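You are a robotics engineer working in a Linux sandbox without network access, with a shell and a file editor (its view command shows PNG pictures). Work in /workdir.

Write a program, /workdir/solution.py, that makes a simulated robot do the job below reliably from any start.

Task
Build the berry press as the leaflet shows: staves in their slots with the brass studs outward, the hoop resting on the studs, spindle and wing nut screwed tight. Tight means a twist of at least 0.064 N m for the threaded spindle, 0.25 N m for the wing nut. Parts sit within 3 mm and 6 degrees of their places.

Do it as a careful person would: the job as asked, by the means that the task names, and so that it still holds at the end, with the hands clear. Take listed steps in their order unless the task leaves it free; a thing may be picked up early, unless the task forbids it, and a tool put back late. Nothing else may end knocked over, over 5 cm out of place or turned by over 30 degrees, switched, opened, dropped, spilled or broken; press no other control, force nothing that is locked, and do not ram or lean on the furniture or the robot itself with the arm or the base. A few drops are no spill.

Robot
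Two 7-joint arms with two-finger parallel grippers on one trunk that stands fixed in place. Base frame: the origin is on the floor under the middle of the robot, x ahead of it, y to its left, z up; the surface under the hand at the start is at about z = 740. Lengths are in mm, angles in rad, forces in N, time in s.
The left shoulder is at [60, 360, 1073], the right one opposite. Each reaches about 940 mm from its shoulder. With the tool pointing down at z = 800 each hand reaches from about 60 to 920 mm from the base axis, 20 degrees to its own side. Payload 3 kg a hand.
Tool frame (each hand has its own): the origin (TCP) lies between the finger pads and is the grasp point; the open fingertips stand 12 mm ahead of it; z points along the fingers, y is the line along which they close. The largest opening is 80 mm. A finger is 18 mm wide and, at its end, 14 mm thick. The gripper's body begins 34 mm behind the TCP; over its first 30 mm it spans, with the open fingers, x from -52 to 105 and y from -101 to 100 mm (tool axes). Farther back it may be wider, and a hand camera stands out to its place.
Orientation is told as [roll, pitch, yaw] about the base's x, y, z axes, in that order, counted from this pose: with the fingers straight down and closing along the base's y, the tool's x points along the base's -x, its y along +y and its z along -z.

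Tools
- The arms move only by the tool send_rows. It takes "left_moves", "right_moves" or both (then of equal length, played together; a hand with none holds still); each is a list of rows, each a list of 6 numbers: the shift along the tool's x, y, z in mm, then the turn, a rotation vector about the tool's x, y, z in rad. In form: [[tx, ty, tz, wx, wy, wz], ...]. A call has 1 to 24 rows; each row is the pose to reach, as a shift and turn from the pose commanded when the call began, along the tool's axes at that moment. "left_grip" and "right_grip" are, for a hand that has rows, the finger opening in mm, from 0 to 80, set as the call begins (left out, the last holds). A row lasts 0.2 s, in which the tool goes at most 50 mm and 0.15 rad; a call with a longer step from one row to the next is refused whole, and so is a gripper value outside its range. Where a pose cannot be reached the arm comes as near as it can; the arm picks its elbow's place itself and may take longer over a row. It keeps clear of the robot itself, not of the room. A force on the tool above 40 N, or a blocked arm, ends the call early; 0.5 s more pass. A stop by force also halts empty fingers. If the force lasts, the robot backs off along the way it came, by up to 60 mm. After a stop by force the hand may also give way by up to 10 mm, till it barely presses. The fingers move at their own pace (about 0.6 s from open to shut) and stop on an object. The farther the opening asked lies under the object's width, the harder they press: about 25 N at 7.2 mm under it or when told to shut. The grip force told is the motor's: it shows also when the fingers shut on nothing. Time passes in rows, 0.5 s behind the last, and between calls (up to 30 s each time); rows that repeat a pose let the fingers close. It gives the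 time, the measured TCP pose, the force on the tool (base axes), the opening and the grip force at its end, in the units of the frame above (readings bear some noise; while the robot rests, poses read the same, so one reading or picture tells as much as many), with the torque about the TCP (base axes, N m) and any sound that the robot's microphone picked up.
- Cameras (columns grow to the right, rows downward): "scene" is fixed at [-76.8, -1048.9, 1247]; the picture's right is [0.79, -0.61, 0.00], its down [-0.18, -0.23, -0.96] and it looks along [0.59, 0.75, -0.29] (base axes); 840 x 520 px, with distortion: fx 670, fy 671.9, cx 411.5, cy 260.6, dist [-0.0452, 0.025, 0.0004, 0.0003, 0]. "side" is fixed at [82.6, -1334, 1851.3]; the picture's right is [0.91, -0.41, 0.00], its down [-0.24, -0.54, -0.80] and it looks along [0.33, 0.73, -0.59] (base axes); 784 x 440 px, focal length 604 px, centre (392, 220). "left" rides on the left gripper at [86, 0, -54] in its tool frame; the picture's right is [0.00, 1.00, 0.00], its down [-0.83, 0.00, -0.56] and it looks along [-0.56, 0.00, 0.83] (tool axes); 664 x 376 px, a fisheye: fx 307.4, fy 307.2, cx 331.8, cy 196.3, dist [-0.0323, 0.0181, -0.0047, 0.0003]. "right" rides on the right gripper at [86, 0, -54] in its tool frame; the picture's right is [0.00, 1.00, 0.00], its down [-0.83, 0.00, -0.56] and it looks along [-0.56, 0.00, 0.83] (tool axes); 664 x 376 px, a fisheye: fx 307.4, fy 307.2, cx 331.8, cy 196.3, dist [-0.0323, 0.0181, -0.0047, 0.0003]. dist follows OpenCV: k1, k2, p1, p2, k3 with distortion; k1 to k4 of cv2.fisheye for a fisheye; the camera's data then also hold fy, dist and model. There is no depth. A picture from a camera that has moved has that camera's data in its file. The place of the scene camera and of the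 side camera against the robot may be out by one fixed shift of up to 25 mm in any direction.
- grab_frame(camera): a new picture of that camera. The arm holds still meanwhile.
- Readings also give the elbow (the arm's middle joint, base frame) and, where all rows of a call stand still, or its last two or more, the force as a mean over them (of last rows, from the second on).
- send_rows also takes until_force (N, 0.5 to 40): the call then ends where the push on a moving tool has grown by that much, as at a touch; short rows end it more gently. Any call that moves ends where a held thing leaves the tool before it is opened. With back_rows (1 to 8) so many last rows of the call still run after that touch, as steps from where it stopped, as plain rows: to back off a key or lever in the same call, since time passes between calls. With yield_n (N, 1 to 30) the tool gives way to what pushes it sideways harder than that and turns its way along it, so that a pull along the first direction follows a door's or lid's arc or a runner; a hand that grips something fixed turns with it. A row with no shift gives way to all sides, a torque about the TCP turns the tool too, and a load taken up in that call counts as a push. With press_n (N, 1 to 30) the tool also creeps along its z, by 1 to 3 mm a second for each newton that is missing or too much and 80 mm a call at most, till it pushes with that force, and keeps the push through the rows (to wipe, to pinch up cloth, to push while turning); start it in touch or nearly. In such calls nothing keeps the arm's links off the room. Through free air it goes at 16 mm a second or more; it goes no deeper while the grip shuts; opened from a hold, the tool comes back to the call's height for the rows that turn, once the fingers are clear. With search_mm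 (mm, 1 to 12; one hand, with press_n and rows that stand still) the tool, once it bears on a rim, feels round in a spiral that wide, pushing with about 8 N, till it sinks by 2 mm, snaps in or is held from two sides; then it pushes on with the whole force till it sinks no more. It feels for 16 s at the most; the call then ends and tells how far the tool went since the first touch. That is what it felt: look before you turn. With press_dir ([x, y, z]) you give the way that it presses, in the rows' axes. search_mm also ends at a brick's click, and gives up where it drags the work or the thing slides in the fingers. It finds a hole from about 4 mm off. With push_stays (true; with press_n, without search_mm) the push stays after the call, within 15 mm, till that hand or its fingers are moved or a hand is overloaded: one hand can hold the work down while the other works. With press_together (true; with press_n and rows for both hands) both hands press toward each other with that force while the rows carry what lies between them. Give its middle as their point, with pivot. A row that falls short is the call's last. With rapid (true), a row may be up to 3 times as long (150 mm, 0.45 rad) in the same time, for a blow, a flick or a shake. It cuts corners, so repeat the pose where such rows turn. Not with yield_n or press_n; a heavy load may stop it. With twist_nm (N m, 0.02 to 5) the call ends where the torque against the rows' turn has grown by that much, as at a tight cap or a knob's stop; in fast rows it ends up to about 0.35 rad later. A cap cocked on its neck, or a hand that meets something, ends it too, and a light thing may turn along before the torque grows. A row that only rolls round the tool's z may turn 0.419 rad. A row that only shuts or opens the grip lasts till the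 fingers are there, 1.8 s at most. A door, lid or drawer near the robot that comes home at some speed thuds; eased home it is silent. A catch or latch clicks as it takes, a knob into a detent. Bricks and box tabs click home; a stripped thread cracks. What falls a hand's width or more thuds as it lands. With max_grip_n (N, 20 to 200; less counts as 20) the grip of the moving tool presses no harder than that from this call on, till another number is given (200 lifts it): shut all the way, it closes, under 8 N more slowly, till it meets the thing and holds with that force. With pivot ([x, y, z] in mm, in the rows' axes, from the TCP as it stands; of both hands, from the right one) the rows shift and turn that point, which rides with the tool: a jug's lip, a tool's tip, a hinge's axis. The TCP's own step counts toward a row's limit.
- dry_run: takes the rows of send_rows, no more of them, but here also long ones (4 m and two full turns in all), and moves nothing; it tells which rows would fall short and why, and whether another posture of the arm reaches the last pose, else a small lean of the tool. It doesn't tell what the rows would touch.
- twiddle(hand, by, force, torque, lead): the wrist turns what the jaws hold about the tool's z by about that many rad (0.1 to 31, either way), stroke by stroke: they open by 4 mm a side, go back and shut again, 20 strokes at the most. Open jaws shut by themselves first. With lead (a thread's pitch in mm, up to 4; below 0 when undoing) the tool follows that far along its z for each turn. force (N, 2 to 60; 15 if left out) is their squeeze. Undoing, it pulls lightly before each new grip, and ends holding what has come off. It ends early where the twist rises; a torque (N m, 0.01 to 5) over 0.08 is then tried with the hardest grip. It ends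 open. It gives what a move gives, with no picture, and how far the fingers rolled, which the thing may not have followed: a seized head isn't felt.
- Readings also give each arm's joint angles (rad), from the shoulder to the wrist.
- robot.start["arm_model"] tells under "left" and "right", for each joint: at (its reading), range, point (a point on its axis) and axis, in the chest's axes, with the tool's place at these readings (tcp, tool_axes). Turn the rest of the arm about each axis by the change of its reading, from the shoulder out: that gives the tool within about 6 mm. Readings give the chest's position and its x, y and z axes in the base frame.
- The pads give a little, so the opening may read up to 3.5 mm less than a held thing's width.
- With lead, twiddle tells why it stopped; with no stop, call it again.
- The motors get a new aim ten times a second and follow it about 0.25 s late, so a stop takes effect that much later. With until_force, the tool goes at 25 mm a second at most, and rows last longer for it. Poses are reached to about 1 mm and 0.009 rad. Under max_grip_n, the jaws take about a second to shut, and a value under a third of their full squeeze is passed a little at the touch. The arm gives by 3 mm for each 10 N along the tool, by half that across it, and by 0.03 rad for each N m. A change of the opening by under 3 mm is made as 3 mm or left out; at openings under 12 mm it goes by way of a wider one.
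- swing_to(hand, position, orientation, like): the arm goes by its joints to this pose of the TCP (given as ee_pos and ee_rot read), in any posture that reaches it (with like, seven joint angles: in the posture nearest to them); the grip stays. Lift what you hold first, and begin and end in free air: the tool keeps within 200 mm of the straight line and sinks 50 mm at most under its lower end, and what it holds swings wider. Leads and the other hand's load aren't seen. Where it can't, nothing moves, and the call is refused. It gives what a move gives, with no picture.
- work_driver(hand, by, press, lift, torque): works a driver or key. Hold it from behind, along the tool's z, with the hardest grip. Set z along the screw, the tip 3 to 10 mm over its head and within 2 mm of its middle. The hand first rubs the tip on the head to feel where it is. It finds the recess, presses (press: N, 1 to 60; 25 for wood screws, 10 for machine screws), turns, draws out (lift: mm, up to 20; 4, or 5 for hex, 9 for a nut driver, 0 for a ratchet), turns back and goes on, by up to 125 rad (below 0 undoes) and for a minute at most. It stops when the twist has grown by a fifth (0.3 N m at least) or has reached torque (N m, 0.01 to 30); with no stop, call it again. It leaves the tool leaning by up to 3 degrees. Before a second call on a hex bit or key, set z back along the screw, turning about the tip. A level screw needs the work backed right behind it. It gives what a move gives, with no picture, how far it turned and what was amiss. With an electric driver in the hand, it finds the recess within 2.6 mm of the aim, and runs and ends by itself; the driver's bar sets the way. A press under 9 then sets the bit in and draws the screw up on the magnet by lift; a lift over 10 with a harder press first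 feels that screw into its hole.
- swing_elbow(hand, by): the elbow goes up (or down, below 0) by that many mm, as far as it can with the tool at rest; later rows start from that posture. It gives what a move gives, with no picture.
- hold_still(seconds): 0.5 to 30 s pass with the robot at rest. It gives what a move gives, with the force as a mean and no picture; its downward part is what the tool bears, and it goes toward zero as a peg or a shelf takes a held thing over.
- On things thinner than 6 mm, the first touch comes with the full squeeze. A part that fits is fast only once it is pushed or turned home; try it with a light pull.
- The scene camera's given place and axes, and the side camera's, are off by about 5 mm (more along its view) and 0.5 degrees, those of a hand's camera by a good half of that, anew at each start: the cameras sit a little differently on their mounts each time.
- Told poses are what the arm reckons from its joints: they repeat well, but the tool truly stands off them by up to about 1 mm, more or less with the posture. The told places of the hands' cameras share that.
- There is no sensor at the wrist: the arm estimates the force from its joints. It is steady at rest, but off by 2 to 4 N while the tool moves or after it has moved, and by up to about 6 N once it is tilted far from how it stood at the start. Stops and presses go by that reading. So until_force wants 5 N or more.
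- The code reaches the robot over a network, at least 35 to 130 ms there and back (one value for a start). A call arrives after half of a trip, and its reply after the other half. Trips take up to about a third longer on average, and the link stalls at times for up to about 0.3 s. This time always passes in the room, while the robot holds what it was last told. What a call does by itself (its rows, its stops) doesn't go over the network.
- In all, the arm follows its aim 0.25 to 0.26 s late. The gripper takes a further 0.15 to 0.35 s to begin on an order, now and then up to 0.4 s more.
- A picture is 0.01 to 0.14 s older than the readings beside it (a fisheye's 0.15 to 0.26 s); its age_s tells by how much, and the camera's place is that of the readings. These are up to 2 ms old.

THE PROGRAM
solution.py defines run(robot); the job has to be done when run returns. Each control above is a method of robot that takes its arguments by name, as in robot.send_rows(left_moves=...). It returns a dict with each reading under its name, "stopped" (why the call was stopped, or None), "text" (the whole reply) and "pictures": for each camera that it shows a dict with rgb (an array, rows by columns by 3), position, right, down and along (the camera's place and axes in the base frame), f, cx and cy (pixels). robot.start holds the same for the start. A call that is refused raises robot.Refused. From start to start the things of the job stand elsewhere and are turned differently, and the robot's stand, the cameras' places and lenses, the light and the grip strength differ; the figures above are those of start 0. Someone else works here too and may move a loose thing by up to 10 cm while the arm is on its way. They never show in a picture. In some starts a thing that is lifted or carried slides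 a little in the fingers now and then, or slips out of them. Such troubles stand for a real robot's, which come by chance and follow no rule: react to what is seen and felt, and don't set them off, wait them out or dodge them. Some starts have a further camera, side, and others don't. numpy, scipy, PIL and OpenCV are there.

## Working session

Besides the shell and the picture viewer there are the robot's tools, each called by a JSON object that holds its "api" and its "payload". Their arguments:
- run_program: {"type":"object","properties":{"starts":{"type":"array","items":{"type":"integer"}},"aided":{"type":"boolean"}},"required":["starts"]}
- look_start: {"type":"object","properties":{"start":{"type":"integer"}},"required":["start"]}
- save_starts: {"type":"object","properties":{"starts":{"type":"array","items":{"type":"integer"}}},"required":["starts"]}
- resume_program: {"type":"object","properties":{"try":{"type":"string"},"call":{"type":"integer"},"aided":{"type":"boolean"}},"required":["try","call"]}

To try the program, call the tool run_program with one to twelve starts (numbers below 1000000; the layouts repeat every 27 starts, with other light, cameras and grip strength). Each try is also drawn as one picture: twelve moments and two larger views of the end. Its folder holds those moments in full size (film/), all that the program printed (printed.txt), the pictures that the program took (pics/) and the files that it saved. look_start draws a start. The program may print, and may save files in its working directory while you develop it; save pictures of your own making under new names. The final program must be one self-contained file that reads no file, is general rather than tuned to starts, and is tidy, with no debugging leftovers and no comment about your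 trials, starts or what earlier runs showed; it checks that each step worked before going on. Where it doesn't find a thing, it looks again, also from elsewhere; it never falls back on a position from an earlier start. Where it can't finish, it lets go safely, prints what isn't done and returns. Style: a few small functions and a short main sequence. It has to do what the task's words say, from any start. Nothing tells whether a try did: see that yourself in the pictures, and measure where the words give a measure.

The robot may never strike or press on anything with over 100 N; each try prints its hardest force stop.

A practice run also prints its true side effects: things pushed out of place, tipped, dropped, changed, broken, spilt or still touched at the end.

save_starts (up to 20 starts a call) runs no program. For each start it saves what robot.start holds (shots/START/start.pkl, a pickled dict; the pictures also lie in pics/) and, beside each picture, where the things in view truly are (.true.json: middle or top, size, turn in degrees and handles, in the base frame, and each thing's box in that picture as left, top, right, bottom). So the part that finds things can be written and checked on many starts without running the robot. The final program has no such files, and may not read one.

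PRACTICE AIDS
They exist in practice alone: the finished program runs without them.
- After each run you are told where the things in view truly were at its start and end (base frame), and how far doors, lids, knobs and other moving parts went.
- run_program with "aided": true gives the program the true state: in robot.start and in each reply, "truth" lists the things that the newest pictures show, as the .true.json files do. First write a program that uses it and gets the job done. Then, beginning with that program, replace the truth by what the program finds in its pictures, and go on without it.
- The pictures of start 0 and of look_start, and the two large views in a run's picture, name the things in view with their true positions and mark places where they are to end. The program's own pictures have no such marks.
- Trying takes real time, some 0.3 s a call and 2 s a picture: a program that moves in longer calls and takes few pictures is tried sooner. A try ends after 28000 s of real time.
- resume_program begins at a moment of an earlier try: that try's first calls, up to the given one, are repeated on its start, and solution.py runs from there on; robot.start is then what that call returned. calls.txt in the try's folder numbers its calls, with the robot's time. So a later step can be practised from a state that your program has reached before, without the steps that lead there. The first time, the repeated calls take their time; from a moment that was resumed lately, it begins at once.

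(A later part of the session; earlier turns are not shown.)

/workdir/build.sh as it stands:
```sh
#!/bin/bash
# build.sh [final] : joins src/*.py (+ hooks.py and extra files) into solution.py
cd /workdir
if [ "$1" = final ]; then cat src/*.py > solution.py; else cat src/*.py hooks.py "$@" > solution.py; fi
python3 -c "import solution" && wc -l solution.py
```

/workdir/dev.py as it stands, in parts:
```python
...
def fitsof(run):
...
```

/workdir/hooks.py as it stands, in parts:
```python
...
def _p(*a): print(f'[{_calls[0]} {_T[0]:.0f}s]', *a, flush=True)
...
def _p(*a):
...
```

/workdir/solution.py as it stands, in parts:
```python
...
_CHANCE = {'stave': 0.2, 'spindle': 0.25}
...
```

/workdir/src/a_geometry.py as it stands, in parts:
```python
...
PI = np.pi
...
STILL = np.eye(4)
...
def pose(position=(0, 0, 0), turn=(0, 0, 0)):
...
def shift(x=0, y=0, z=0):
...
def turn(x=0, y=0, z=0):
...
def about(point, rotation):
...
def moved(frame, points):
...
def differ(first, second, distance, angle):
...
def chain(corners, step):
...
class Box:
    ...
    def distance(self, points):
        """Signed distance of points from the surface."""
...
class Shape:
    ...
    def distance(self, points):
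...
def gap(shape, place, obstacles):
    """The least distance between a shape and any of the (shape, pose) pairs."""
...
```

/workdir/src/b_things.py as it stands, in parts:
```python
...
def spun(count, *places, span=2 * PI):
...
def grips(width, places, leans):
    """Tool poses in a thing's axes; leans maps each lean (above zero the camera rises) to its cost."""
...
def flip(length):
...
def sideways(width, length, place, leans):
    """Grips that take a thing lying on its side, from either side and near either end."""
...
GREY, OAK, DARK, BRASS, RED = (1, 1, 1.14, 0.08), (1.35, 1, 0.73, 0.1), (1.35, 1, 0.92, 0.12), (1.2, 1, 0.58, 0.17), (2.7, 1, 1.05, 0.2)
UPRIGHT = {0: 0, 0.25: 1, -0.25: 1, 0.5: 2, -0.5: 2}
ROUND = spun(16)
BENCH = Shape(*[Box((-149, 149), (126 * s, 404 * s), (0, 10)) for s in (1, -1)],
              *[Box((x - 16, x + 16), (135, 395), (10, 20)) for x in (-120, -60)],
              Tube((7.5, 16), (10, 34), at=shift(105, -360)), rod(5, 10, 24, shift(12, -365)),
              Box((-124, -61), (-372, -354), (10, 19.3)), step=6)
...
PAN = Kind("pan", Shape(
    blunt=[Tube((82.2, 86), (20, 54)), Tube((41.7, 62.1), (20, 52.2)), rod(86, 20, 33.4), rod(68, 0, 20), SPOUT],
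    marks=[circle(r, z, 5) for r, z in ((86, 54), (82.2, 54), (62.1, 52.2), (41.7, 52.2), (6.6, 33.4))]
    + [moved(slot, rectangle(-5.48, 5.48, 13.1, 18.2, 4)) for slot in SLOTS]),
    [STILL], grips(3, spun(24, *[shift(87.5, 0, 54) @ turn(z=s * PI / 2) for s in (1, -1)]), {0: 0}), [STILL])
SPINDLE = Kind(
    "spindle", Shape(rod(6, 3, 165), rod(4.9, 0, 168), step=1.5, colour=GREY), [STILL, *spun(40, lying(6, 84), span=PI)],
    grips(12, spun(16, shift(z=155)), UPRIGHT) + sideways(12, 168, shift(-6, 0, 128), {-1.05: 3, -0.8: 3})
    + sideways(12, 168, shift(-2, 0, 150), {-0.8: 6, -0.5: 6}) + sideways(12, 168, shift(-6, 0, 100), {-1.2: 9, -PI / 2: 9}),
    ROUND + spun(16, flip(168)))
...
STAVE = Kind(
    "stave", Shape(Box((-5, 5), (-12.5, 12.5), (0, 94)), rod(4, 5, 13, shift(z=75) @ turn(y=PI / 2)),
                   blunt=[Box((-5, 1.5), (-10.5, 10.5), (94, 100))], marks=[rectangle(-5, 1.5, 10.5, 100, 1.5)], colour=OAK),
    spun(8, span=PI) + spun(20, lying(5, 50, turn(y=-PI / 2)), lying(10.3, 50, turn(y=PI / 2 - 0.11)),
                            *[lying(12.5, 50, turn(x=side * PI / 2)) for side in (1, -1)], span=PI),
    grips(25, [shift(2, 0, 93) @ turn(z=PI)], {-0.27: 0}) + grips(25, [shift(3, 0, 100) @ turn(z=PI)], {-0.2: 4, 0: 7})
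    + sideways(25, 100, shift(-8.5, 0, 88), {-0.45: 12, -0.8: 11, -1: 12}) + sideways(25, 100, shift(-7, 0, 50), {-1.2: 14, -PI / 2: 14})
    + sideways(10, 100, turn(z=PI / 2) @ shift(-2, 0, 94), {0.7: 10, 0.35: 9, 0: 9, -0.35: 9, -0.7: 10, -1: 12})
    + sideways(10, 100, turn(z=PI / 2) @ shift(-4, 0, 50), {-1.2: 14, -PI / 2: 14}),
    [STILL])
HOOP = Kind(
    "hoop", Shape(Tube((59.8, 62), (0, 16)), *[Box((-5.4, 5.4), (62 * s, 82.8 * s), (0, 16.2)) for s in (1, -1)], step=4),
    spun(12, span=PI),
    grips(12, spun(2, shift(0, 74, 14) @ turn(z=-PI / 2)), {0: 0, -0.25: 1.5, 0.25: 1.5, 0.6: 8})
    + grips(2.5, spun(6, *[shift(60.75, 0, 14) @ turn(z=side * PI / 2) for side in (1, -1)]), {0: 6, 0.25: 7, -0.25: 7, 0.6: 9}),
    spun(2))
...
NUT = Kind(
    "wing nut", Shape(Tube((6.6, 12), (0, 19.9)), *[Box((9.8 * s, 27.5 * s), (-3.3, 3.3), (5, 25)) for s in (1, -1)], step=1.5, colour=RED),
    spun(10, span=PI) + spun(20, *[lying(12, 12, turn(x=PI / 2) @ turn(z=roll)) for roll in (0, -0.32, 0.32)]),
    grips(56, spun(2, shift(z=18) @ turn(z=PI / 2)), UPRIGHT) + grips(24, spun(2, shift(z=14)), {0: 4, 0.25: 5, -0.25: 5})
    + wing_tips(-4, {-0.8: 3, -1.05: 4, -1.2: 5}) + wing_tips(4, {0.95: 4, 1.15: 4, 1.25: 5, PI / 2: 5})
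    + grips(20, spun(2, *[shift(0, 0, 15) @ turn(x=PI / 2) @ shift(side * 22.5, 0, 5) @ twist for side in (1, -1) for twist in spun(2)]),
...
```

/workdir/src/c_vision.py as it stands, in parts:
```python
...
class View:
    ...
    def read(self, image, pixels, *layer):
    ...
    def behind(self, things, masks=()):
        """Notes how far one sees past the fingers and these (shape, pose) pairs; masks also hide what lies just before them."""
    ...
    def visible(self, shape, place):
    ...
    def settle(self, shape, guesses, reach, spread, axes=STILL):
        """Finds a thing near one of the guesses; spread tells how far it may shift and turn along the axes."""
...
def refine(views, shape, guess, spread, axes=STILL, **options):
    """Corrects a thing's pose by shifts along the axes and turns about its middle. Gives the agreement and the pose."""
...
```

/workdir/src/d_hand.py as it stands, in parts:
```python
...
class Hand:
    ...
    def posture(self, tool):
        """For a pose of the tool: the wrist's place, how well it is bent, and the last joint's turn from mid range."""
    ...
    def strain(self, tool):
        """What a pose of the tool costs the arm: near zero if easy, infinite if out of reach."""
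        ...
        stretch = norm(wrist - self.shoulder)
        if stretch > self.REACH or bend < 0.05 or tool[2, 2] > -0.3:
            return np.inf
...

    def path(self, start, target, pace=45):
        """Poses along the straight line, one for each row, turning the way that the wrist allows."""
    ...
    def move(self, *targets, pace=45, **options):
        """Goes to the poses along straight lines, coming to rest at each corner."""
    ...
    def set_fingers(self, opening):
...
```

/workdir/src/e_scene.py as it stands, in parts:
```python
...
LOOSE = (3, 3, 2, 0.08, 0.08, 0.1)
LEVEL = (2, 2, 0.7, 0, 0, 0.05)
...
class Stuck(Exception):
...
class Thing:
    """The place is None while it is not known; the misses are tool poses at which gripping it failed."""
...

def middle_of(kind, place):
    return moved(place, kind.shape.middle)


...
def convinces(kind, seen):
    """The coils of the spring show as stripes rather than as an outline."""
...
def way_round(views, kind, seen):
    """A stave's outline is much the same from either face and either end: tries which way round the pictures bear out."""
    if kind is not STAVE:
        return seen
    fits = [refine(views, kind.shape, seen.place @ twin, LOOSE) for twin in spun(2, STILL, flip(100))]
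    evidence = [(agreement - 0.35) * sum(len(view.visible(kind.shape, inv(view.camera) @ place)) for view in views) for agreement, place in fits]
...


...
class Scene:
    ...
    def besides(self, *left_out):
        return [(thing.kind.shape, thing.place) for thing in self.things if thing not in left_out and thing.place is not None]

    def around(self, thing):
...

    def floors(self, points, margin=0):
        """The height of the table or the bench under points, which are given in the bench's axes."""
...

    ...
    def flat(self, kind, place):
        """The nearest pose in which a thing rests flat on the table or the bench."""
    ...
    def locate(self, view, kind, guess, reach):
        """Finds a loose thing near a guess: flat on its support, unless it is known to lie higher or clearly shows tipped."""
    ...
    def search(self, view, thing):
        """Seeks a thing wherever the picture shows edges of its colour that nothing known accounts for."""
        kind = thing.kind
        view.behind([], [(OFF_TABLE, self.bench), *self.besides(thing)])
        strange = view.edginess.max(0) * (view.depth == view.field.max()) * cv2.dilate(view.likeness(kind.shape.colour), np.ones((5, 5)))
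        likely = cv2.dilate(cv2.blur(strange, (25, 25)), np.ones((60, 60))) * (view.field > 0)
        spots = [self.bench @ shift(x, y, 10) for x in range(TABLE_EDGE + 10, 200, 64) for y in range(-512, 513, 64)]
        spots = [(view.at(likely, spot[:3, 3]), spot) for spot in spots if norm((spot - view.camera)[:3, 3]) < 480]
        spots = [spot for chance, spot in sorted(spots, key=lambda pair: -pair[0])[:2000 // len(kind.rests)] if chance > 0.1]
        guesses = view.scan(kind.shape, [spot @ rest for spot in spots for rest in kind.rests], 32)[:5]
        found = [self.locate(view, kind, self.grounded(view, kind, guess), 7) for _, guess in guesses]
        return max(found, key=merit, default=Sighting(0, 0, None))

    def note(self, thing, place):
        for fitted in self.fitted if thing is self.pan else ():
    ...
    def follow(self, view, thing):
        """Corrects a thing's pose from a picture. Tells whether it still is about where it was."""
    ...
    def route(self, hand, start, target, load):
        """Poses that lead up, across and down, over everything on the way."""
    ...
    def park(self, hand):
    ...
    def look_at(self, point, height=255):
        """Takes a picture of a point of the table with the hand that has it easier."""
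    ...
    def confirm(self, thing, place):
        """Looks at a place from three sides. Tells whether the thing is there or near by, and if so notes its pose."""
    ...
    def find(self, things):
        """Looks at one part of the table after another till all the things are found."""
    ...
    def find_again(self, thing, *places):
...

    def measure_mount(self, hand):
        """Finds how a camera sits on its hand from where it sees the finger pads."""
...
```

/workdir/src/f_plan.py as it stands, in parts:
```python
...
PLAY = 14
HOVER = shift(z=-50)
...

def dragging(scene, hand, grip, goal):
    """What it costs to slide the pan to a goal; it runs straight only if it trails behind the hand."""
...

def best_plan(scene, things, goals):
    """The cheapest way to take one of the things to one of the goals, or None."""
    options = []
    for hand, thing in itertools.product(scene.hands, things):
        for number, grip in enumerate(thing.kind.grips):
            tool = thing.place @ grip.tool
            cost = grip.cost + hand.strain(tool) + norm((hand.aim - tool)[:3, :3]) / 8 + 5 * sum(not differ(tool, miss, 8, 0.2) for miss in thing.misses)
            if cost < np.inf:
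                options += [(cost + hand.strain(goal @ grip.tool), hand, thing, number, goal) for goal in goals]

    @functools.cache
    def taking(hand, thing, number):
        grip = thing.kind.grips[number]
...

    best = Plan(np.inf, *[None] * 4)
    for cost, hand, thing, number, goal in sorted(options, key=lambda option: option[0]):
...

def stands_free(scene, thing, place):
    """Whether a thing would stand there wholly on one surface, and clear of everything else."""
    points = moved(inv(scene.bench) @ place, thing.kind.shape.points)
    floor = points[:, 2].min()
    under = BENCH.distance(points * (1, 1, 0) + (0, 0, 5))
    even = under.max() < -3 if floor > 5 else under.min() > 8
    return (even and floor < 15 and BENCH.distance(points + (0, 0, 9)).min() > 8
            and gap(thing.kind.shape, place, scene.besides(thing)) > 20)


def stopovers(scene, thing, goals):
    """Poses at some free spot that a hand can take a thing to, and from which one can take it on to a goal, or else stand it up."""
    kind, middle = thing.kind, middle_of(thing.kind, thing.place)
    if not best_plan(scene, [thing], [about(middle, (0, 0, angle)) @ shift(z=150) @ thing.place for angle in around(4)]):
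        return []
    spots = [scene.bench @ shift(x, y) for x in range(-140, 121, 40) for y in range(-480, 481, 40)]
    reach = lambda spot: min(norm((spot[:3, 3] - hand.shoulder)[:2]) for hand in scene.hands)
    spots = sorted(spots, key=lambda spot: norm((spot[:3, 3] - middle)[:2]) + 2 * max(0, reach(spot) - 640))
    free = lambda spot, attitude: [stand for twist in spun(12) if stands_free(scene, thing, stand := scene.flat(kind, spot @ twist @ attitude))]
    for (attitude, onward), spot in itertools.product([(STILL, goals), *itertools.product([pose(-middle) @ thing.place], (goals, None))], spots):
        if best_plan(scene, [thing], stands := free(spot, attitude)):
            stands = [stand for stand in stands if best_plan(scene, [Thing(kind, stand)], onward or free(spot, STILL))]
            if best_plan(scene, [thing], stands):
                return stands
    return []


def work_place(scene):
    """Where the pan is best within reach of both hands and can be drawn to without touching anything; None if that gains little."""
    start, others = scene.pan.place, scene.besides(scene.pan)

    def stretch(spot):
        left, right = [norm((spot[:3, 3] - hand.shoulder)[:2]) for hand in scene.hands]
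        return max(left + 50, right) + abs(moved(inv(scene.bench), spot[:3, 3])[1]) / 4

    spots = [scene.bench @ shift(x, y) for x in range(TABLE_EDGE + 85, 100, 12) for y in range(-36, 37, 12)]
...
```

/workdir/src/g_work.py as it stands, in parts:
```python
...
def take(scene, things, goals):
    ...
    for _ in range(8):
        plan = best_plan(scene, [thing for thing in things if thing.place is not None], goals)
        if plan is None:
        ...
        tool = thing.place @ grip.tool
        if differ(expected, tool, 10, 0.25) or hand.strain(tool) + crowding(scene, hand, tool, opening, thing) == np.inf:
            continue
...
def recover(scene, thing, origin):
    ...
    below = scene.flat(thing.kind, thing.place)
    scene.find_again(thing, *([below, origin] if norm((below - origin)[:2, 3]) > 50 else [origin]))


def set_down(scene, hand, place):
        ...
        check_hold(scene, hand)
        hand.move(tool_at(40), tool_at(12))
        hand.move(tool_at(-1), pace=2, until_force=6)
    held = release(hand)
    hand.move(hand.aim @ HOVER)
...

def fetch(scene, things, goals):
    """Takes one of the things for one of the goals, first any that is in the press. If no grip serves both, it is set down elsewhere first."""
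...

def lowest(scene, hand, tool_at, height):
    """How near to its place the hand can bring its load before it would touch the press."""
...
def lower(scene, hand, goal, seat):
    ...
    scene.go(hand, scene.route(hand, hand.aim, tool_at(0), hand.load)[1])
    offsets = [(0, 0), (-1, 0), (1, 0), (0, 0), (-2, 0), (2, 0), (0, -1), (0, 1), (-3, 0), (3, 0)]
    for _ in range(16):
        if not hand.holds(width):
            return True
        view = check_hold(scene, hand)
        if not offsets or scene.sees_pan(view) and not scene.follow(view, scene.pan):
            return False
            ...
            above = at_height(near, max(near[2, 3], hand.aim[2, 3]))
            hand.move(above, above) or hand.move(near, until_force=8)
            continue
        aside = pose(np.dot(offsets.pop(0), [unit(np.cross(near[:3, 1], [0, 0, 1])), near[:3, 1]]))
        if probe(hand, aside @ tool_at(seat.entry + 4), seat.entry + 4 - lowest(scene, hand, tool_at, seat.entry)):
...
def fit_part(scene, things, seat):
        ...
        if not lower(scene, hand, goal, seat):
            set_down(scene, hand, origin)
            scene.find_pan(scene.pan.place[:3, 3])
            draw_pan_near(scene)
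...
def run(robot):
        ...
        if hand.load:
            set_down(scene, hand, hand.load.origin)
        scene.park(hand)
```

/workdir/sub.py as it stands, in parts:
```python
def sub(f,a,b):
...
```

View /workdir/v/a.png

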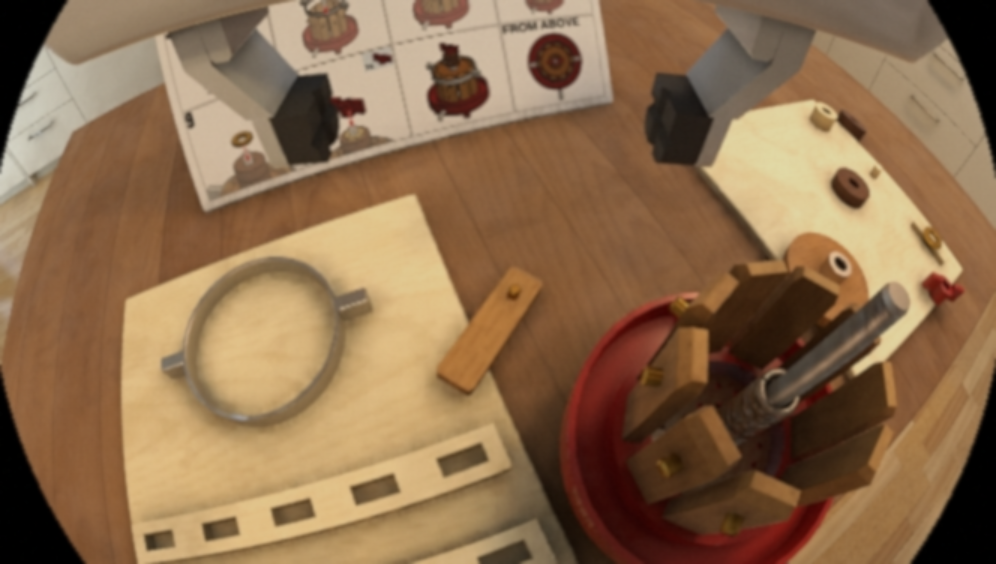

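```bash
cd /workdir && cat > t55.py <<'E'
__name__='x'
exec(open('t54.py').read())
def ev(views,place):
    fits=[refine(views,STAVE.shape,place@twin,LOOSE) for twin in spun(2,STILL,flip(100))]
    return np.round([(a-.35)*sum(len(v.visible(STAVE.shape,inv(v.camera)@p)) for v in views) for a,p in fits]),np.round([a for a,p in fits],2)
import re
for run in ('039_start225','039_start220','039_start223'):
  F=fitsof(run); L=open(glob.glob('runs/'+run+'/log.txt')[0]).read()
  ids=[int(i) for i in re.findall(r'follow v(\d+) stave True',L)]
  for i in ids[::2]+([92,100,104] if '225' in run else []):
    sc,v,d=scene_v(run,i); f=[f for f in F if f[0]==i and f[1]=='stave']
    if not f: continue
    t=min([t for t in sc.things if t.kind is STAVE and t.place is not None],key=lambda t:norm(t.place-f[0][2]))
    v.behind(sc.around(t)); print(run[-3:],i,'tilt %.0f'%np.degrees(np.arccos(min(1,f[0][2][2,2]))),*ev([v],f[0][2]))
E
python3 t55.py
```

```text
225 33 tilt 0 [50. 24. 24. 24.] [0.82 0.64 0.74 0.74]
225 42 tilt 0 [54. 26. 33. 24.] [0.76 0.59 0.71 0.56]
225 52 tilt 0 [48. 23. 26. 26.] [0.8  0.62 0.78 0.78]
225 62 tilt 0 [53. 26. 30. 25.] [0.75 0.58 0.68 0.56]
225 70 tilt 0 [52. 31. 34. 27.] [0.74 0.63 0.72 0.59]
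225 82 tilt 0 [53. 29. 33. 30.] [0.74 0.62 0.71 0.61]
225 92 tilt 88 [49. 57. 50. 49.] [0.72 0.78 0.7  0.69]
225 100 tilt 88 [47. 56. 56. 59.] [0.79 0.75 0.74 0.75]
225 106 tilt 91 [66. 59. 60. 59.] [0.84 0.81 0.79 0.78]
225 92 tilt 88 [49. 57. 50. 49.] [0.72 0.78 0.7  0.69]
225 100 tilt 88 [47. 56. 56. 59.] [0.79 0.75 0.74 0.75]
225 104 tilt 88 [53. 51. 47. 43.] [0.74 0.72 0.69 0.66]
220 30 tilt 0 [49. 24. 27. 27.] [0.81 0.63 0.77 0.77]
220 41 tilt 0 [53. 29. 35. 30.] [0.74 0.61 0.73 0.61]
220 51 tilt 0 [45. 24. 23. 23.] [0.76 0.63 0.7  0.71]
220 62 tilt 0 [51. 23. 27. 19.] [0.73 0.56 0.65 0.51]
220 71 tilt 0 [56. 32. 34. 28.] [0.76 0.63 0.72 0.59]
220 111 tilt 12 [56. 35. 47. 40.] [0.74 0.64 0.78 0.67]
220 117 tilt 84 [51. 46. 35. 50.] [0.87 0.75 0.64 0.85]
220 138 tilt 0 [48. 28. 24. 22.] [0.69 0.59 0.57 0.53]
220 176 tilt 1 [64. 36. 31. 34.] [0.8  0.65 0.63 0.62]
223 30 tilt 0 [47. 25. 26. 27.] [0.78 0.65 0.77 0.78]
223 39 tilt 0 [52. 28. 35. 27.] [0.74 0.6  0.72 0.59]
223 50 tilt 0 [52. 30. 36. 31.] [0.74 0.62 0.74 0.61]
223 63 tilt 0 [50. 26. 27. 27.] [0.82 0.65 0.78 0.78]
223 72 tilt 0 [52. 27. 31. 27.] [0.74 0.59 0.68 0.58]
223 81 tilt 0 [47. 22. 34. 27.] [0.7  0.55 0.72 0.59]
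223 91 tilt 0 [53. 30. 33. 28.] [0.75 0.62 0.7  0.59]
```

```bash
cd /workdir && python3 - <<'E'
from sub import sub,cut
sub('src/b_things.py','''    + sideways(10, 100, turn(z=PI / 2) @ shift(-2, 0, 94), {0.7: 10, 0.35: 9, 0: 9, -0.35: 9, -0.7: 10, -1: 12})
''','''    + sideways(10, 100, turn(z=PI / 2) @ shift(-6, 0, 95), {0: 9, -0.35: 9, -0.7: 10, -1: 12})
    + sideways(10, 100, turn(z=PI / 2) @ shift(6, 0, 95), {0: 9, 0.35: 9, 0.7: 10})
''')
sub('src/b_things.py','''{0: 6, 0.25: 7, -0.25: 7, 0.6: 9}''','''{0: 6, 0.25: 7, -0.25: 7, 0.6: 8.5}''')
sub('src/b_things.py','''UPRIGHT = {''','''MAKESHIFT = 9  # a grip that costs this much serves only to move a thing about on the table
UPRIGHT = {''')
sub('src/d_hand.py','''if stretch > self.REACH or bend < 0.05 or tool[2, 2] > -0.3:''','''if stretch > self.REACH or bend < 0.05 or abs(wound) > 2.65 or tool[2, 2] > -0.3:''')
sub('src/e_scene.py','''        kind = thing.kind
        view.behind(self.around(thing))
        if kind in (PAN, SPINDLE, STAVE):
            seen = view.settle(kind.shape, [thing.place], *((12, LEVEL) if thing.place[2, 2] > 0.998 else (5, LOOSE)))
        else:
            seen = self.locate(view, kind, thing.place, 12)
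        if convinces(kind, seen):
            self.note(thing, way_round([view], kind, seen).place)
        return convinces(kind, seen)
''','''        kind = thing.kind
        view.behind(self.around(thing))
        if kind not in (PAN, SPINDLE, STAVE):
            seen = self.locate(view, kind, thing.place, 12)
        elif thing.place[2, 2] > 0.998:
            seen = way_round([view], kind, view.settle(kind.shape, [thing.place], 12, LEVEL))
        else:
            seen = view.settle(kind.shape, [thing.place], 5, LOOSE)
        if convinces(kind, seen):
            self.note(thing, seen.place)
        return convinces(kind, seen)
''')
sub('src/e_scene.py','''    if kind is not STAVE:
        return seen
    fits''','''    if kind is not STAVE:
        return seen
    fits''')
sub('src/e_scene.py','''    def floors(self''','''    def in_press(self, place):
        return norm((place - self.pan.place)[:2, 3]) < 80

    def floors(self''')
sub('src/e_scene.py','''    def measure_mount(''','''    def check_near(self, place):
        """Sees whether the loose things round a place have been knocked."""
        near = [thing for thing in known(self.things[1:]) if thing not in self.fitted and norm((thing.place - place)[:2, 3]) < 115]
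        view = near and self.look_at(place[:3, 3])
        for thing in near:
            before = thing.place
            if not self.follow(view, thing) and not self.confirm(thing, before):
                thing.place = before

    def measure_mount(''')
sub('src/e_scene.py','''def middle_of(''','''def known(things):
    return [thing for thing in things if thing.place is not None]


def middle_of(''')
sub('src/e_scene.py','''for thing in self.things if thing not in left_out and thing.place is not None]''','''for thing in known(self.things) if thing not in left_out]''')
sub('src/f_plan.py','''def dragging(''','''def grasping(scene, hand, thing, grip):
    """What it costs to close in on a thing; infinite if the hand or the closing fingers would meet something else."""
    tool = thing.place @ grip.tool
    cost = crowding(scene, hand, tool, grip.width + PLAY, thing)
    if cost == np.inf:
        return cost
    return max(cost, crowding(scene, hand, tool, grip.width, thing)) + crowding(scene, hand, tool @ HOVER, grip.width + PLAY, thing)


def dragging(''')
cut('src/f_plan.py','''    options = []
    for hand, thing in''','''    best = Plan(np.inf''','''    options = []
    for hand, thing in itertools.product(scene.hands, known(things)):
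        for number, grip in enumerate(thing.kind.grips):
            tool = thing.place @ grip.tool
            cost = grip.cost + hand.strain(tool) + norm((hand.aim - tool)[:3, :3]) / 8 + 5 * sum(not differ(tool, miss, 8, 0.2) for miss in thing.misses)
            if cost < np.inf:
                options += [(cost + hand.strain(goal @ grip.tool), hand, thing, number, goal) for goal in goals
                            if grip.cost < MAKESHIFT or not scene.in_press(goal)]
    taking = functools.cache(lambda hand, thing, number: grasping(scene, hand, thing, thing.kind.grips[number]))
''')
cut('src/f_plan.py','''def stands_free(''','''def work_place(''','''def stands_free(scene, thing, place):
    """Whether a thing would stand there safely, wholly on one surface and clear of everything else."""
    points = moved(inv(scene.bench) @ place, thing.kind.shape.points)
    floor = points[:, 2].min()
    under = BENCH.distance(points * (1, 1, 0) + (0, 0, 5))
    even = under.max() < -3 if floor > 5 else under.min() > 8
    return (even and floor < 15 and points[:, 2].max() < 130 and BENCH.distance(points + (0, 0, 9)).min() > 8
            and gap(thing.kind.shape, place, scene.besides(thing)) > 20)


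def free_stands(scene, thing, attitude):
    """For one spot after another, the handiest first: the poses in which a thing could rest there, turned any way."""
    spots = [scene.bench @ shift(x, y) for x in range(-140, 121, 40) for y in range(-480, 481, 40)]
    reach = lambda spot: min(norm((spot[:3, 3] - hand.shoulder)[:2]) for hand in scene.hands)
    for spot in sorted(spots, key=lambda spot: norm((spot - thing.place)[:2, 3]) + 2 * max(0, reach(spot) - 640)):
        yield [stand for twist in spun(12) if stands_free(scene, thing, stand := scene.flat(thing.kind, spot @ twist @ attitude))]


def stopovers(scene, thing, goals):
    """Poses at some free spot that a hand can take a thing to, and from which one can take it on to a goal, or else stand it up."""
    kind, middle = thing.kind, middle_of(thing.kind, thing.place)
    if not best_plan(scene, [thing], [shift(-80, 0, 150) @ about(middle, (0, 0, angle)) @ thing.place for angle in around(4)]):
        return []
    as_it_lies = pose(-middle) @ thing.place
    for attitude, direct in ((STILL, True), (as_it_lies, True), (as_it_lies, False)):
        for stands in free_stands(scene, thing, attitude):
            if best_plan(scene, [thing], stands):
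                onward = goals if direct else [scene.flat(kind, pose(middle_of(kind, stands[0])) @ twist) for twist in spun(12)]
                stands = [stand for stand in stands if best_plan(scene, [Thing(kind, stand)], onward)]
                if best_plan(scene, [thing], stands):
                    return stands
    return []


''')
sub('src/g_work.py','''best_plan(scene, [thing for thing in things if thing.place is not None], goals)''','''best_plan(scene, things, goals)''')
sub('src/g_work.py','''hand.strain(tool) + crowding(scene, hand, tool, opening, thing) == np.inf''','''hand.strain(tool) + grasping(scene, hand, thing, grip) == np.inf''')
sub('src/g_work.py','''> 50 else [origin]))
''','''> 50 else [origin]))
    scene.check_near(origin)
''')
sub('src/g_work.py','''        hand.move(tool_at(40), tool_at(12))
        hand.move(tool_at(-1), pace=2, until_force=6)
''','''        hand.move(tool_at(40))
        hand.move(tool_at(12), until_force=8) or hand.move(tool_at(-1), pace=2, until_force=6)
''')
cut('src/g_work.py','''def fetch(''','''def lowest(''','''def put_aside(scene, hand):
    """Gets rid of a load that was not fitted: back where it came from, but a stave onto a free spot."""
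    thing, hold, width, origin = hand.load
    stands = itertools.chain.from_iterable(free_stands(scene, thing, STILL) if thing.kind is STAVE else ())
    easy = lambda tool: hand.strain(tool) < 3 and crowding(scene, hand, tool, width + PLAY, thing) < 1
    set_down(scene, hand, next((stand for stand in stands if easy(stand @ inv(hold))), origin))


def fetch(scene, things, goals):
    """Takes one of the things for one of the goals, first any that is in the press. If no grip serves both, it is set down elsewhere first."""
    for _ in range(6):
        choice = [thing for thing in known(things) if scene.in_press(thing.place)] or known(things)
        if plan := take(scene, choice, goals):
            return plan
        choice = sorted(known(choice), key=lambda thing: abs(thing.place[2, 2]))
        if any(plan := take(scene, [thing], stopovers(scene, thing, goals)) for thing in choice):
            set_down(scene, plan.hand, plan.goal)
            continue
        for thing in known(choice):
            scene.find_again(thing, thing.place)
        scene.find(things)
    raise Stuck(f"no hand can get at the {things[0].kind.name}")


''')
sub('src/g_work.py','''            hand.move(above, above) or hand.move(near, until_force=8)
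            continue
''','''            blocked += bool(hand.move(above, above) or hand.move(near, until_force=8))
            continue
''')
sub('src/g_work.py','''(0, 1), (-3, 0), (3, 0)]
''','''(0, 1), (-3, 0), (3, 0)]
    blocked = 0
''')
sub('src/g_work.py','''if not offsets or scene.sees_pan''','''if not offsets or blocked > 2 or scene.sees_pan''')
sub('src/g_work.py','''            set_down(scene, hand, origin)
            scene.find_pan''','''            put_aside(scene, hand)
            scene.find_pan''')
sub('src/g_work.py','''            set_down(scene, hand, hand.load.origin)''','''            put_aside(scene, hand)''')
E
sed -n '/^def best_plan/,/^def stands_free/p' src/f_plan.py
cat > force.py <<'E'
import random
_rnd = random.Random(); _left = [3]; _CHANCE = {}
_go = Scene.go
def _forced(sc, hand, target, grip=None):
    load = hand.load
    if load and load.thing.kind is not PAN and _left[0] and norm((hand.tool @ load.hold - load.origin)[:3, 3]) < 8 and _rnd.random() < _CHANCE.get(load.thing.kind.name, 0):
        _left[0] -= 1; sc.park(sc.hands[hand is sc.hands[0]])
        if load.thing.kind is not STAVE: _CHANCE[load.thing.kind.name] *= .3
        up, across, _ = sc.route(hand, hand.aim, target, load)
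        hand.move(shift(z=_rnd.uniform(30, max(40, up[2, 3] - hand.aim[2, 3] - 30))) @ hand.aim)
        _p('  FORCED DROP', load.thing.kind.name, np.round((hand.tool @ load.hold - load.origin)[:3, 3]))
        hand.set_fingers(80); hand.set_fingers(0)
        return 'the held thing left the tool'
    return _go(sc, hand, target, grip)
Scene.go = _forced
_run = run
def run(robot):
    _rnd.seed(int(robot.start['left_ee_pos'][0] * 10))
    if _rnd.random() < _SHARE:
        _p('MODE A'); _left[0] = 7; _CHANCE.update({k: .75 for k in _KINDS}); STEPS[:] = [s for s in STEPS if s[0] not in (STAVE, HOOP)]
        globals()['screw'] = (lambda old: lambda sc, t, turning, seat: t.kind is NUT or old(sc, t, turning, seat))(screw)
    else:
        _p('MODE B'); _CHANCE.update({'stave': .35, 'hoop': 1}); STEPS[:] = [s for s in STEPS if s[0] in (SPINDLE, STAVE, HOOP)]
        globals()['fit_part'] = (lambda old: lambda sc, ts, seat: (_left.__setitem__(0, 1 if ts[0].kind is HOOP else _left[0]), old(sc, ts, seat))[1])(fit_part)
    _run(robot)
_SHARE = .55
E
./build.sh force.py; cat t14.py | head -30; cat t50.py
```

```text
def best_plan(scene, things, goals):
    """The cheapest way to take one of the things to one of the goals, or None."""
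    options = []
    for hand, thing in itertools.product(scene.hands, known(things)):
        for number, grip in enumerate(thing.kind.grips):
            tool = thing.place @ grip.tool
            cost = grip.cost + hand.strain(tool) + norm((hand.aim - tool)[:3, :3]) / 8 + 5 * sum(not differ(tool, miss, 8, 0.2) for miss in thing.misses)
            if cost < np.inf:
                options += [(cost + hand.strain(goal @ grip.tool), hand, thing, number, goal) for goal in goals
                            if grip.cost < MAKESHIFT or not scene.in_press(goal)]
    taking = functools.cache(lambda hand, thing, number: grasping(scene, hand, thing, thing.kind.grips[number]))
    best = Plan(np.inf, *[None] * 4)
    for cost, hand, thing, number, goal in sorted(options, key=lambda option: option[0]):
        grip = thing.kind.grips[number]
        if cost >= best.cost:
            break
        if cost + taking(hand, thing, number) < best.cost:
            corners = scene.route(hand, thing.place @ grip.tool, goal @ grip.tool, Load(thing, inv(grip.tool), grip.width, None))[:2]
            cost += taking(hand, thing, number) + sum(hand.strain(corner) for corner in corners) / 4
            if cost < best.cost:
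                cost += dragging(scene, hand, grip, goal) if thing is scene.pan else crowding(scene, hand, goal @ grip.tool, grip.width + PLAY, thing)
                best = min(best, Plan(cost, hand, thing, grip, goal), key=lambda plan: plan.cost)
    return best if best.hand else None


def stands_free(scene, thing, place):
1493 solution.py
from t7 import *
class FakeRobot:
    def __init__(s,n): s.start=pickle.load(open(f'shots/{n}/start.pkl','rb'))
def truescene(n):
    sc=Scene(FakeRobot(n)); sc.bench=kittruth(n)@shift(1,.8); sc.pan.place=pantruth(n)
    for h in sc.hands: h.aim=h.home
    sc.add(SPINDLE,sc.bench@SOCKET); [sc.add(STAVE,sc.bench@r) for r in RACK]
    sc.add(WASHER,sc.bench@shift(-93.5,-363,19.3))
    for t in truth(n):
        for nm,k in (('spacer',SPACER),('plate',PLATE),('spring',SPRING),('hoop',HOOP),('disc',STRAINER)):
            if nm in t['name']:
                R=turn(z=np.radians(t['yaw']+90)); c=np.array(t['centre'],float)
                if t['tilt']>60: R=R@turn(y=PI/2)
                elif t['tilt']>3:
                    b=moved(inv(sc.bench),c); q=np.array([np.clip(b[0],-125,125),np.clip(b[1],-380,-150),0]); d=sc.bench[:3,:3]@unit((b-q)*(1,1,0)); R=pose(turn=np.cross([0,0,1],d)*np.radians(t['tilt']))@R; c[2]+=1.5
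                sc.add(k,unrolled(k,pose(c)@R@pose(-k.shape.middle)))
    return sc
def desc(p):
    if p is None: return 'NONE'
    sw=lambda T:round(norm(swing_and_yaw(T)[0]),1)
    return f'{p.hand.side[0]}{p.cost:.0f}'+('' if p.thing.kind is STAVE else f'/{sw(p.thing.place@p.grip.tool)}')
def dry(sc):
    W=work_place(sc); out=[str(np.round((inv(sc.bench)@W)[:2,3])),'pan '+desc(p:=best_plan(sc,[sc.pan],[W]))+' %.1f'%norm(unit((sc.pan.place@p.grip.tool-sc.pan.place)[:2,3])-unit((W-sc.pan.place)[:2,3]))]; sc.pan.place=W
    for kind,seat in STEPS:
        ths=[t for t in sc.things if t.kind is kind and t not in sc.fitted]
        if not ths: continue
        goals=[W@shift(z=seat.entry-SINK)@seat.place@tw for tw in kind.twins]; p=best_plan(sc,ths,goals); txt=desc(p)
        if not p:
            s=stopovers(sc,ths[0],goals); q=best_plan(sc,ths[:1],s); txt='VIA '+desc(q)
            if q: ths[0].place=q.goal; p=best_plan(sc,ths,goals); txt+='>'+desc(p)
from t48 import *
from t14 import desc
def scene_for(n):
    run,k,idx,vs,origin,loss=D[n]; sc=scene_of(run) if glob.glob(f'runs/{run}/state*') else None
    d=st(run,vs[0])[1]; s=scene_at(d); ref=scene_of('035_start135'); s.hands=ref.hands
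    for h in s.hands: h.aim=h.home
    loose=[t for t in s.things if t.kind is STAVE and t not in s.fitted]
    P=[P for t,ag,P in GT[n][1] if not any(norm((P-f.place)[:3,3])<8 for f in s.fitted)]
    for t,p in zip(loose,P): t.place=p if p[2,2]<.995 else about(middle_of(STAVE,p),-swing_and_yaw(p@DOWN)[0])@p
    for kind,seat in STEPS[:3]:
        t=[t for t in s.things if t.kind is kind][0]
        if t not in s.fitted: t.place=s.pan.place@seat.place@shift(z=-7*(kind is SPINDLE)); s.fitted.append(t)
    return s
def dryfit(sc):
    out=[]
    for kind,seat in STEPS[len(sc.fitted):13]:
        ths=[t for t in sc.things if t.kind is kind and t not in sc.fitted]; goals=[sc.pan.place@shift(z=seat.entry-SINK)@seat.place]
        for _ in range(4):
            p=best_plan(sc,ths,goals)
            if p: break
            t0=time.time()
            for t in ths:
                q=best_plan(sc,[t],stopovers(sc,t,goals))
                if q: break
            if not q: return ' '.join(out)+' DEAD '+str([round(np.degrees(np.arccos(min(1,t.place[2,2])))) for t in ths])
            out.append(f'[{np.degrees(np.arccos(min(1,t.place[2,2]))):.0f}>{np.degrees(np.arccos(min(1,q.goal[2,2]))):.0f} w{q.grip.width} {desc(q)} {time.time()-t0:.0f}s]'); t.place=q.goal
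        tl=np.degrees(np.arccos(min(1,p.thing.place[2,2]))); out.append(desc(p)+(f'w{p.grip.width}' if p.grip.width!=25 else '')+(f'({tl:.0f})' if tl>3 else '')); p.thing.place=sc.pan.place@seat.place; sc.fitted.append(p.thing)
    return ' '.join(out)
if __name__=='__main__':
    for n in [int(a) for a in sys.argv[1:]]: print(n,dryfit(scene_for(n)),flush=True)
```

```bash
cd /workdir && python3 - <<'E'
from sub import sub,cut
sub('src/f_plan.py','''    kind, middle = thing.kind, middle_of(thing.kind, thing.place)
    if not best_plan(scene, [thing], [shift(-80, 0, 150) @ about(middle, (0, 0, angle)) @ thing.place for angle in around(4)]):
        return []
    as_it_lies = pose(-middle) @ thing.place
''','''    kind, as_it_lies = thing.kind, pose(-middle_of(thing.kind, thing.place)) @ thing.place
    if not any(hand.strain(thing.place @ grip.tool) < np.inf and grasping(scene, hand, thing, grip) < np.inf
               for hand in scene.hands for grip in kind.grips):
        return []
''')
sub('t50.py','for t in ths:\n','for t in sorted(ths,key=lambda t:abs(t.place[2,2])):\n')
sub('t50.py','range(4)','range(6)')
E
./build.sh force.py; python3 - <<'E'
import sys; sys.argv=['x']; sys.path.insert(0,'/workdir')
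from t50 import *
ns=[n for n in GT if D[n][1]=='stave' and any(P[2,2]<.99 for t,ag,P in GT[n][1])] if isinstance(GT,dict) else None
print(ns)
E
```

```text
1493 solution.py
[3, 4, 13, 14, 15, 16, 25, 26, 27, 28, 34, 35, 36, 45, 46, 47, 48, 66, 67, 68, 75, 76, 77, 78]
```

```bash
cd /workdir && (timeout 560 python3 t50.py 3 13 15 25 27 34 36 45 47 66 68 76 > /tmp/a.txt & timeout 560 python3 t50.py 4 14 16 26 28 35 46 48 67 75 77 78 > /tmp/b.txt; wait); cat /tmp/a.txt /tmp/b.txt | cut -c1-260
```

```text
3 r1 [51>0 w10 l14 11s] r2 l4 l2 l2 l10 l9 [40>0 w10 l10 3s] l7 [23>0 w10 l11 2s] l6 l8
13 r3 r3 r4 l2 l2 l9 l15 l7 [18>0 w10 l10 2s] l6 l7
15 l1 r3 r4 l3 l0 [33>0 w10 l10 2s] l9 [21>0 w10 l11 3s] r7 l8 [17>0 w10 l10 2s] l6 l7
25 r2 r3 r1 l2 l2 l8 r9 l8 [20>0 w10 l10 2s] l6 l7
27 r3 r3 r3 l3 l0 r9 [21>0 w10 l10 6s] r7 l7 l7 l6
34 l2 l9 [19>0 w10 l17 15s] r8 l7 l7 l6
36 l0(20) l9 [0>0 w25 r17 12s] r6 l7 l6 DEAD [9]
45 l3 r3 l4 l3 l2 l9 [109>90 w25 l15 29s] [90>0 w25 l22 8s] r8 l7 l7 l6
47 l1 [12>0 w25 l3 6s] r3 l2 l2 l0 l9 [87>0 w10 l11 5s] r7 l8 l6 [110>90 w25 l15 28s] [90>0 w25 l14 1s] l6
66 r3 r3 r1 l2 l2 l10 [16>0 w10 r10 6s] r6 l7 l7 l6
68 r1 r3 r1 l0(27) l2 l10 [18>0 w10 r19 8s] r6 l7 l10(17) l6
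76 r2 r3 r1 l3 l2 r8 r8 [125>84 w25 r14 38s] [84>0 w25 r13 2s] r8 [21>0 w10 l11 2s] l6 l12
4 r1 [52>0 w10 l15 14s] r2 l2 [41>0 w10 l10 3s] l4 [32>0 w10 l10 2s] l4 [25>0 w10 l11 3s] l9 [24>0 w10 l11 3s] l9 l8 [0>0 w10 l9 2s] l6 l7
14 l1 r3 r4 l2 l0 [32>0 w10 l10 3s] l9 [21>0 w10 l10 3s] r7 l8 [18>0 w10 l10 3s] l6 l7
16 l1 r3 r3 l2 l0 [31>0 w10 l10 3s] l9 [19>0 w10 l10 3s] r7 l8 [18>0 w10 l10 2s] l6 l7
26 r3 r3 r3 l3 l2 l10 [21>0 w10 l10 9s] r7 l7 l8 l6
28 r3 r2 r3 l3 l2 r8 r8 l7 [20>0 w10 l10 2s] l6 l7
```

```bash
cd /workdir && tail -8 t14.py; timeout 570 python3 t14.py 2>&1 | cut -c1-200
```

```text
        if not p:
            s=stopovers(sc,ths[0],goals); q=best_plan(sc,ths[:1],s); txt='VIA '+desc(q)
            if q: ths[0].place=q.goal; p=best_plan(sc,ths,goals); txt+='>'+desc(p)
        th=p.thing if p else ths[0]; th.place=W@seat.place@shift(z=-7*(kind is SPINDLE)); sc.fitted.append(th); out.append(('' if kind is STAVE else kind.name[:4]+' ')+txt)
    return ' '.join(out)
if __name__=='__main__':
  for n in [int(a) for a in sys.argv[1:]] or range(27):
    t=time.time(); print(n,dry(truescene(n)),f'{time.time()-t:.0f}s',flush=True)
0 [-115.   36.] pan r2/0.0 0.1 spin r1/0.2 stra r0/0.8 spri r4/0.5 r3 r3 r3 l2 l2 r8 r8 l7 l7 l6 hoop l0/0.0 pres r0/0.0 spac r1/0.2 wash r0/0.0 5s
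1 [-115.    0.] pan l0/0.0 0.0 spin r1/0.0 stra r1/0.8 spri r0/0.0 l3 l2 l2 r3 VIA l5>r4 l8 l7 l6 VIA l5>r9 l8 hoop l1/0.0 pres r0/0.0 spac r1/0.2 wash r0/0.0 10s
2 [-115.   36.] pan l2/0.0 0.1 spin r1/0.2 stra r2/0.8 spri r5/0.8 l3 l2 l2 r3 r4 l7 l7 l7 r9 l8 hoop l0/0.0 pres r0/0.0 spac r0/0.2 wash r0/0.0 5s
3 [-115.   36.] pan l5/0.0 0.1 spin r1/0.2 stra r1/0.8 spri r0/0.0 r3 r5 l5 l2 l2 l9 VIA l4>r6 l7 l7 l8 hoop l1/0.0 pres r0/0.0 spac r1/0.2 wash r0/0.0 8s
4 [-115.    0.] pan l1/0.0 0.1 spin r1/0.2 stra r3/0.8 spri r0/0.0 l3 r5 l8 l2 l2 l9 VIA l8>r8 l7 l7 l6 hoop l2/0.0 pres r0/0.0 spac r2/0.2 wash r0/0.0 11s
5 [-115.   36.] pan r0/0.0 0.0 spin r1/0.2 stra r1/0.8 spri r0/0.0 r3 r3 r3 l2 l2 r7 r8 r9 l7 l6 hoop l0/0.0 pres r0/0.0 spac r1/0.2 wash r0/0.0 5s
6 [-115.   36.] pan r5/0.0 0.2 spin r1/0.2 stra r1/0.8 spri r5/0.5 r3 r4 l5 l2 l2 l10 VIA l2>r6 l8 l7 l8 hoop l1/0.0 pres r0/0.0 spac r1/0.2 wash r0/0.0 10s
7 [-115.   36.] pan r2/0.0 0.1 spin r1/0.2 stra r4/0.6 spri r4/0.8 r3 r3 r3 l2 l2 l10 r10 l7 l7 l6 hoop l1/0.0 pres r0/0.0 spac r2/0.2 wash r0/0.0 5s
8 [-115.   36.] pan r0/0.0 0.0 spin r1/0.2 stra r1/0.8 spri r0/0.0 r3 r3 r3 l2 l2 r8 r8 r9 l7 l6 hoop l6/0.2 pres r0/0.0 spac r1/0.2 wash r0/0.0 7s
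9 [-115.   36.] pan r1/0.0 0.1 spin r1/0.2 stra r0/0.8 spri r0/0.0 r3 r3 r3 l2 l2 r8 r9 l7 l7 l6 hoop l0/0.0 pres r0/0.0 spac r1/0.2 wash r0/0.0 6s
10 [-115.   36.] pan r1/0.0 0.0 spin r1/0.2 stra r1/0.8 spri r0/0.0 r3 r4 r6 l2 l2 l10 VIA l3>r6 l7 l7 l6 hoop l4/0.0 pres r0/0.0 spac r1/0.2 wash r0/0.0 7s
11 [-115.   36.] pan r1/0.0 0.0 spin r1/0.2 stra r1/0.8 spri r4/0.8 r3 r3 r3 l2 l2 r9 r10 l7 l7 l6 hoop l1/0.0 pres r0/0.0 spac r1/0.2 wash r0/0.0 4s
12 [-115.    0.] pan l1/0.0 0.1 spin r1/0.2 stra r1/0.8 spri r0/0.0 r3 VIA l3>r2 l4 l2 l2 l10 VIA l6>r8 l6 l7 l6 hoop l1/0.0 pres r0/0.0 spac r0/0.2 wash r0/0.0 18s
13 [-115.    0.] pan l1/0.0 0.0 spin r1/0.2 stra r1/0.8 spri r0/0.0 l3 r3 l4 l2 l2 l8 VIA l6>r8 l8 l7 l6 hoop l1/0.0 pres r0/0.0 spac r0/0.2 wash r0/0.0 8s
14 [-115.   36.] pan r1/0.0 0.1 spin r1/0.2 stra r1/0.8 spri r0/0.0 r3 r3 r3 l2 l2 r8 r9 l7 l7 l6 hoop l0/0.0 pres r0/0.0 spac r1/0.2 wash r0/0.0 4s
15 [-115.   36.] pan r1/0.0 0.1 spin r1/0.2 stra r2/0.6 spri r0/0.0 r3 r3 r3 l2 l2 r9 r9 l7 l7 l6 hoop l0/0.0 pres r0/0.0 spac r2/0.2 wash r0/0.0 4s
16 [-115.   36.] pan r1/0.0 0.1 spin r1/0.2 stra r1/0.8 spri r13/0.5 l3 r3 r3 l2 l2 l9 r9 l7 l7 l6 hoop l1/0.0 pres r0/0.0 spac r1/0.2 wash r0/0.0 4s
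17 [-115.   36.] pan r1/0.0 0.0 spin r1/0.2 stra r1/0.8 spri r3/0.5 r3 r3 r4 l2 l2 l10 VIA l4>r6 l7 l7 l6 hoop l2/0.0 pres r0/0.0 spac r1/0.2 wash r0/0.0 7s
18 [-115.   12.] pan l0/0.0 0.0 spin r1/0.2 stra r0/0.8 spri r3/0.5 l3 r3 l4 l2 l2 l9 VIA l2>r8 l8 l6 l8 hoop l1/0.0 pres r0/0.0 spac r1/0.0 wash r0/0.0 11s
19 [-103.   12.] pan l1/0.0 0.1 spin r1/0.2 stra r11/0.8 spri r0/0.0 r3 r5 l4 l2 l2 l10 VIA l2>r8 l6 l7 l8 hoop l1/0.0 pres r0/0.2 spac r1/0.2 wash r0/0.0 10s
20 [-115.   24.] pan l1/0.0 0.1 spin r1/0.2 stra r1/0.8 spri r3/0.5 l3 VIA l5>r2 l4 l2 l2 l9 VIA l5>r8 l7 l7 l8 hoop l1/0.0 pres l0/0.0 spac r2/0.2 wash r1/0.0 13s
21 [-115.   36.] pan r1/0.0 0.1 spin r2/0.2 stra r1/0.8 spri r0/0.0 r3 r3 r3 l2 l2 r8 r8 r9 l7 l6 hoop l1/0.0 pres r0/0.0 spac r1/0.2 wash r0/0.0 5s
22 [-115.   36.] pan r1/0.0 0.1 spin r1/0.2 stra r1/0.8 spri r0/0.0 r3 r3 r4 l2 l2 l10 l14 l7 l7 l6 hoop l2/0.0 pres r0/0.0 spac r1/0.2 wash r0/0.0 4s
23 [-115.   36.] pan r1/0.0 0.0 spin r1/0.2 stra r0/0.8 spri r0/0.0 r3 r3 r3 l2 l2 l9 r10 l7 l7 l6 hoop l1/0.0 pres r0/0.2 spac r1/0.2 wash r0/0.0 5s
24 [-115.   36.] pan r0/0.0 0.0 spin r1/0.2 stra r0/0.8 spri r0/0.0 r3 r3 r3 l3 l2 r8 r8 r9 l7 l6 hoop l7/0.2 pres r1/0.2 spac r1/0.2 wash r0/0.0 6s
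25 [-115.   36.] pan r1/0.0 0.1 spin r1/0.2 stra r0/0.8 spri r0/0.0 r3 r3 r3 l2 l2 r8 r8 l8 l7 l6 hoop l0/0.0 pres r1/0.1 spac r1/0.0 wash r0/0.0 6s
26 [-115.   36.] pan r0/0.0 0.0 spin r2/0.2 stra r0/0.8 spri r3/0.5 r3 r3 r3 l2 l0 r8 r8 r10 l6 l8 hoop l1/0.0 pres r0/0.2 spac r1/0.2 wash r0/0.0 5s
```

```bash
cd /workdir && cat /tmp/a.txt /tmp/b.txt | wc -l; cat > t56.py <<'E'
from dev import *
R=[]
for f in glob.glob('runs/03[5-9]*/state*.pkl'):
    d=pickle.load(open(f,'rb'))
    for v in d['hands']:
        h=Hand.__new__(Hand); vars(h).update(v)
        if norm((h.tool-h.home)[:3,3])>30: R.append((h.sign,h.posture(h.tool)[2],h.wound,*h.tool[:3,3]))
R=np.unique(np.round(R,3),axis=0); e=R[:,2]-R[:,1]
for s in (1,-1):
    m=R[:,0]==s; print(s,m.sum(),np.percentile(e[m],[0,5,25,50,75,95,100]))
m=abs(R[:,1])>2.0; print(np.c_[R[m],e[m]][::3])
E
python3 t56.py; grep -h "plan .* cost" runs/03[3-9]*/log.txt | grep -E "wound .*(2\.[6-9]|3\.[01])" | cut -c1-110 | awk '{print $4,$5,$7,$NF}' | sort | uniq -c | sort -rn | head -30
```

```text
17
1 98 [-0.039  0.026  0.1    0.157  0.217  0.298  0.363]
-1 179 [-0.401 -0.29  -0.203 -0.143 -0.082  0.022  0.206]
[[  -1.      -2.093   -2.024  646.8   -103.9    979.6      0.069]
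 [   1.      -2.791   -2.514  651.4     16.1    979.9      0.277]
 [   1.      -2.564   -2.262  672.7    128.6    980.2      0.302]
 [   1.      -2.203   -1.931  670.7     41.9    980.9      0.272]
 [   1.       2.185    2.248  589.3     14.9    980.6      0.063]
 [   1.       2.289    2.31   603.1      3.1    979.3      0.021]]
      2 stave left 14.8 2.8>-2.8
      2 stave left 14.7 2.8>-2.8
      1 stave left 9.9 1.0>-2.7
      1 stave left 8.9 1.0>2.6
      1 stave left 7.0 1.0>2.9
      1 stave left 6.9 0.7>2.9
      1 stave left 6.8 0.8>2.9
      1 stave left 4.9 0.8>2.9
      1 stave left 21.4 3.1>-1.5
      1 stave left 18.6 -2.9>-1.6
      1 stave left 17.3 -1.1>2.6
      1 stave left 17.2 -2.8>-1.6
      1 stave left 17.0 -2.8>-1.6
      1 stave left 16.1 -1.0>2.6
      1 stave left 14.9 2.8>-2.8
      1 stave left 13.8 0.9>-2.8
      1 stave left 13.8 0.9>-2.7
      1 stave left 13.7 0.9>-2.7
      1 stave left 13.4 1.3>-2.8
      1 stave left 11.4 1.1>-2.7
      1 stave left 11.2 0.6>2.8
      1 stave left 10.6 0.7>-2.6
      1 stave left 10.4 1.0>-2.8
      1 stave left 10.4 0.9>-2.8
      1 stave left 10.1 0.9>2.6
```

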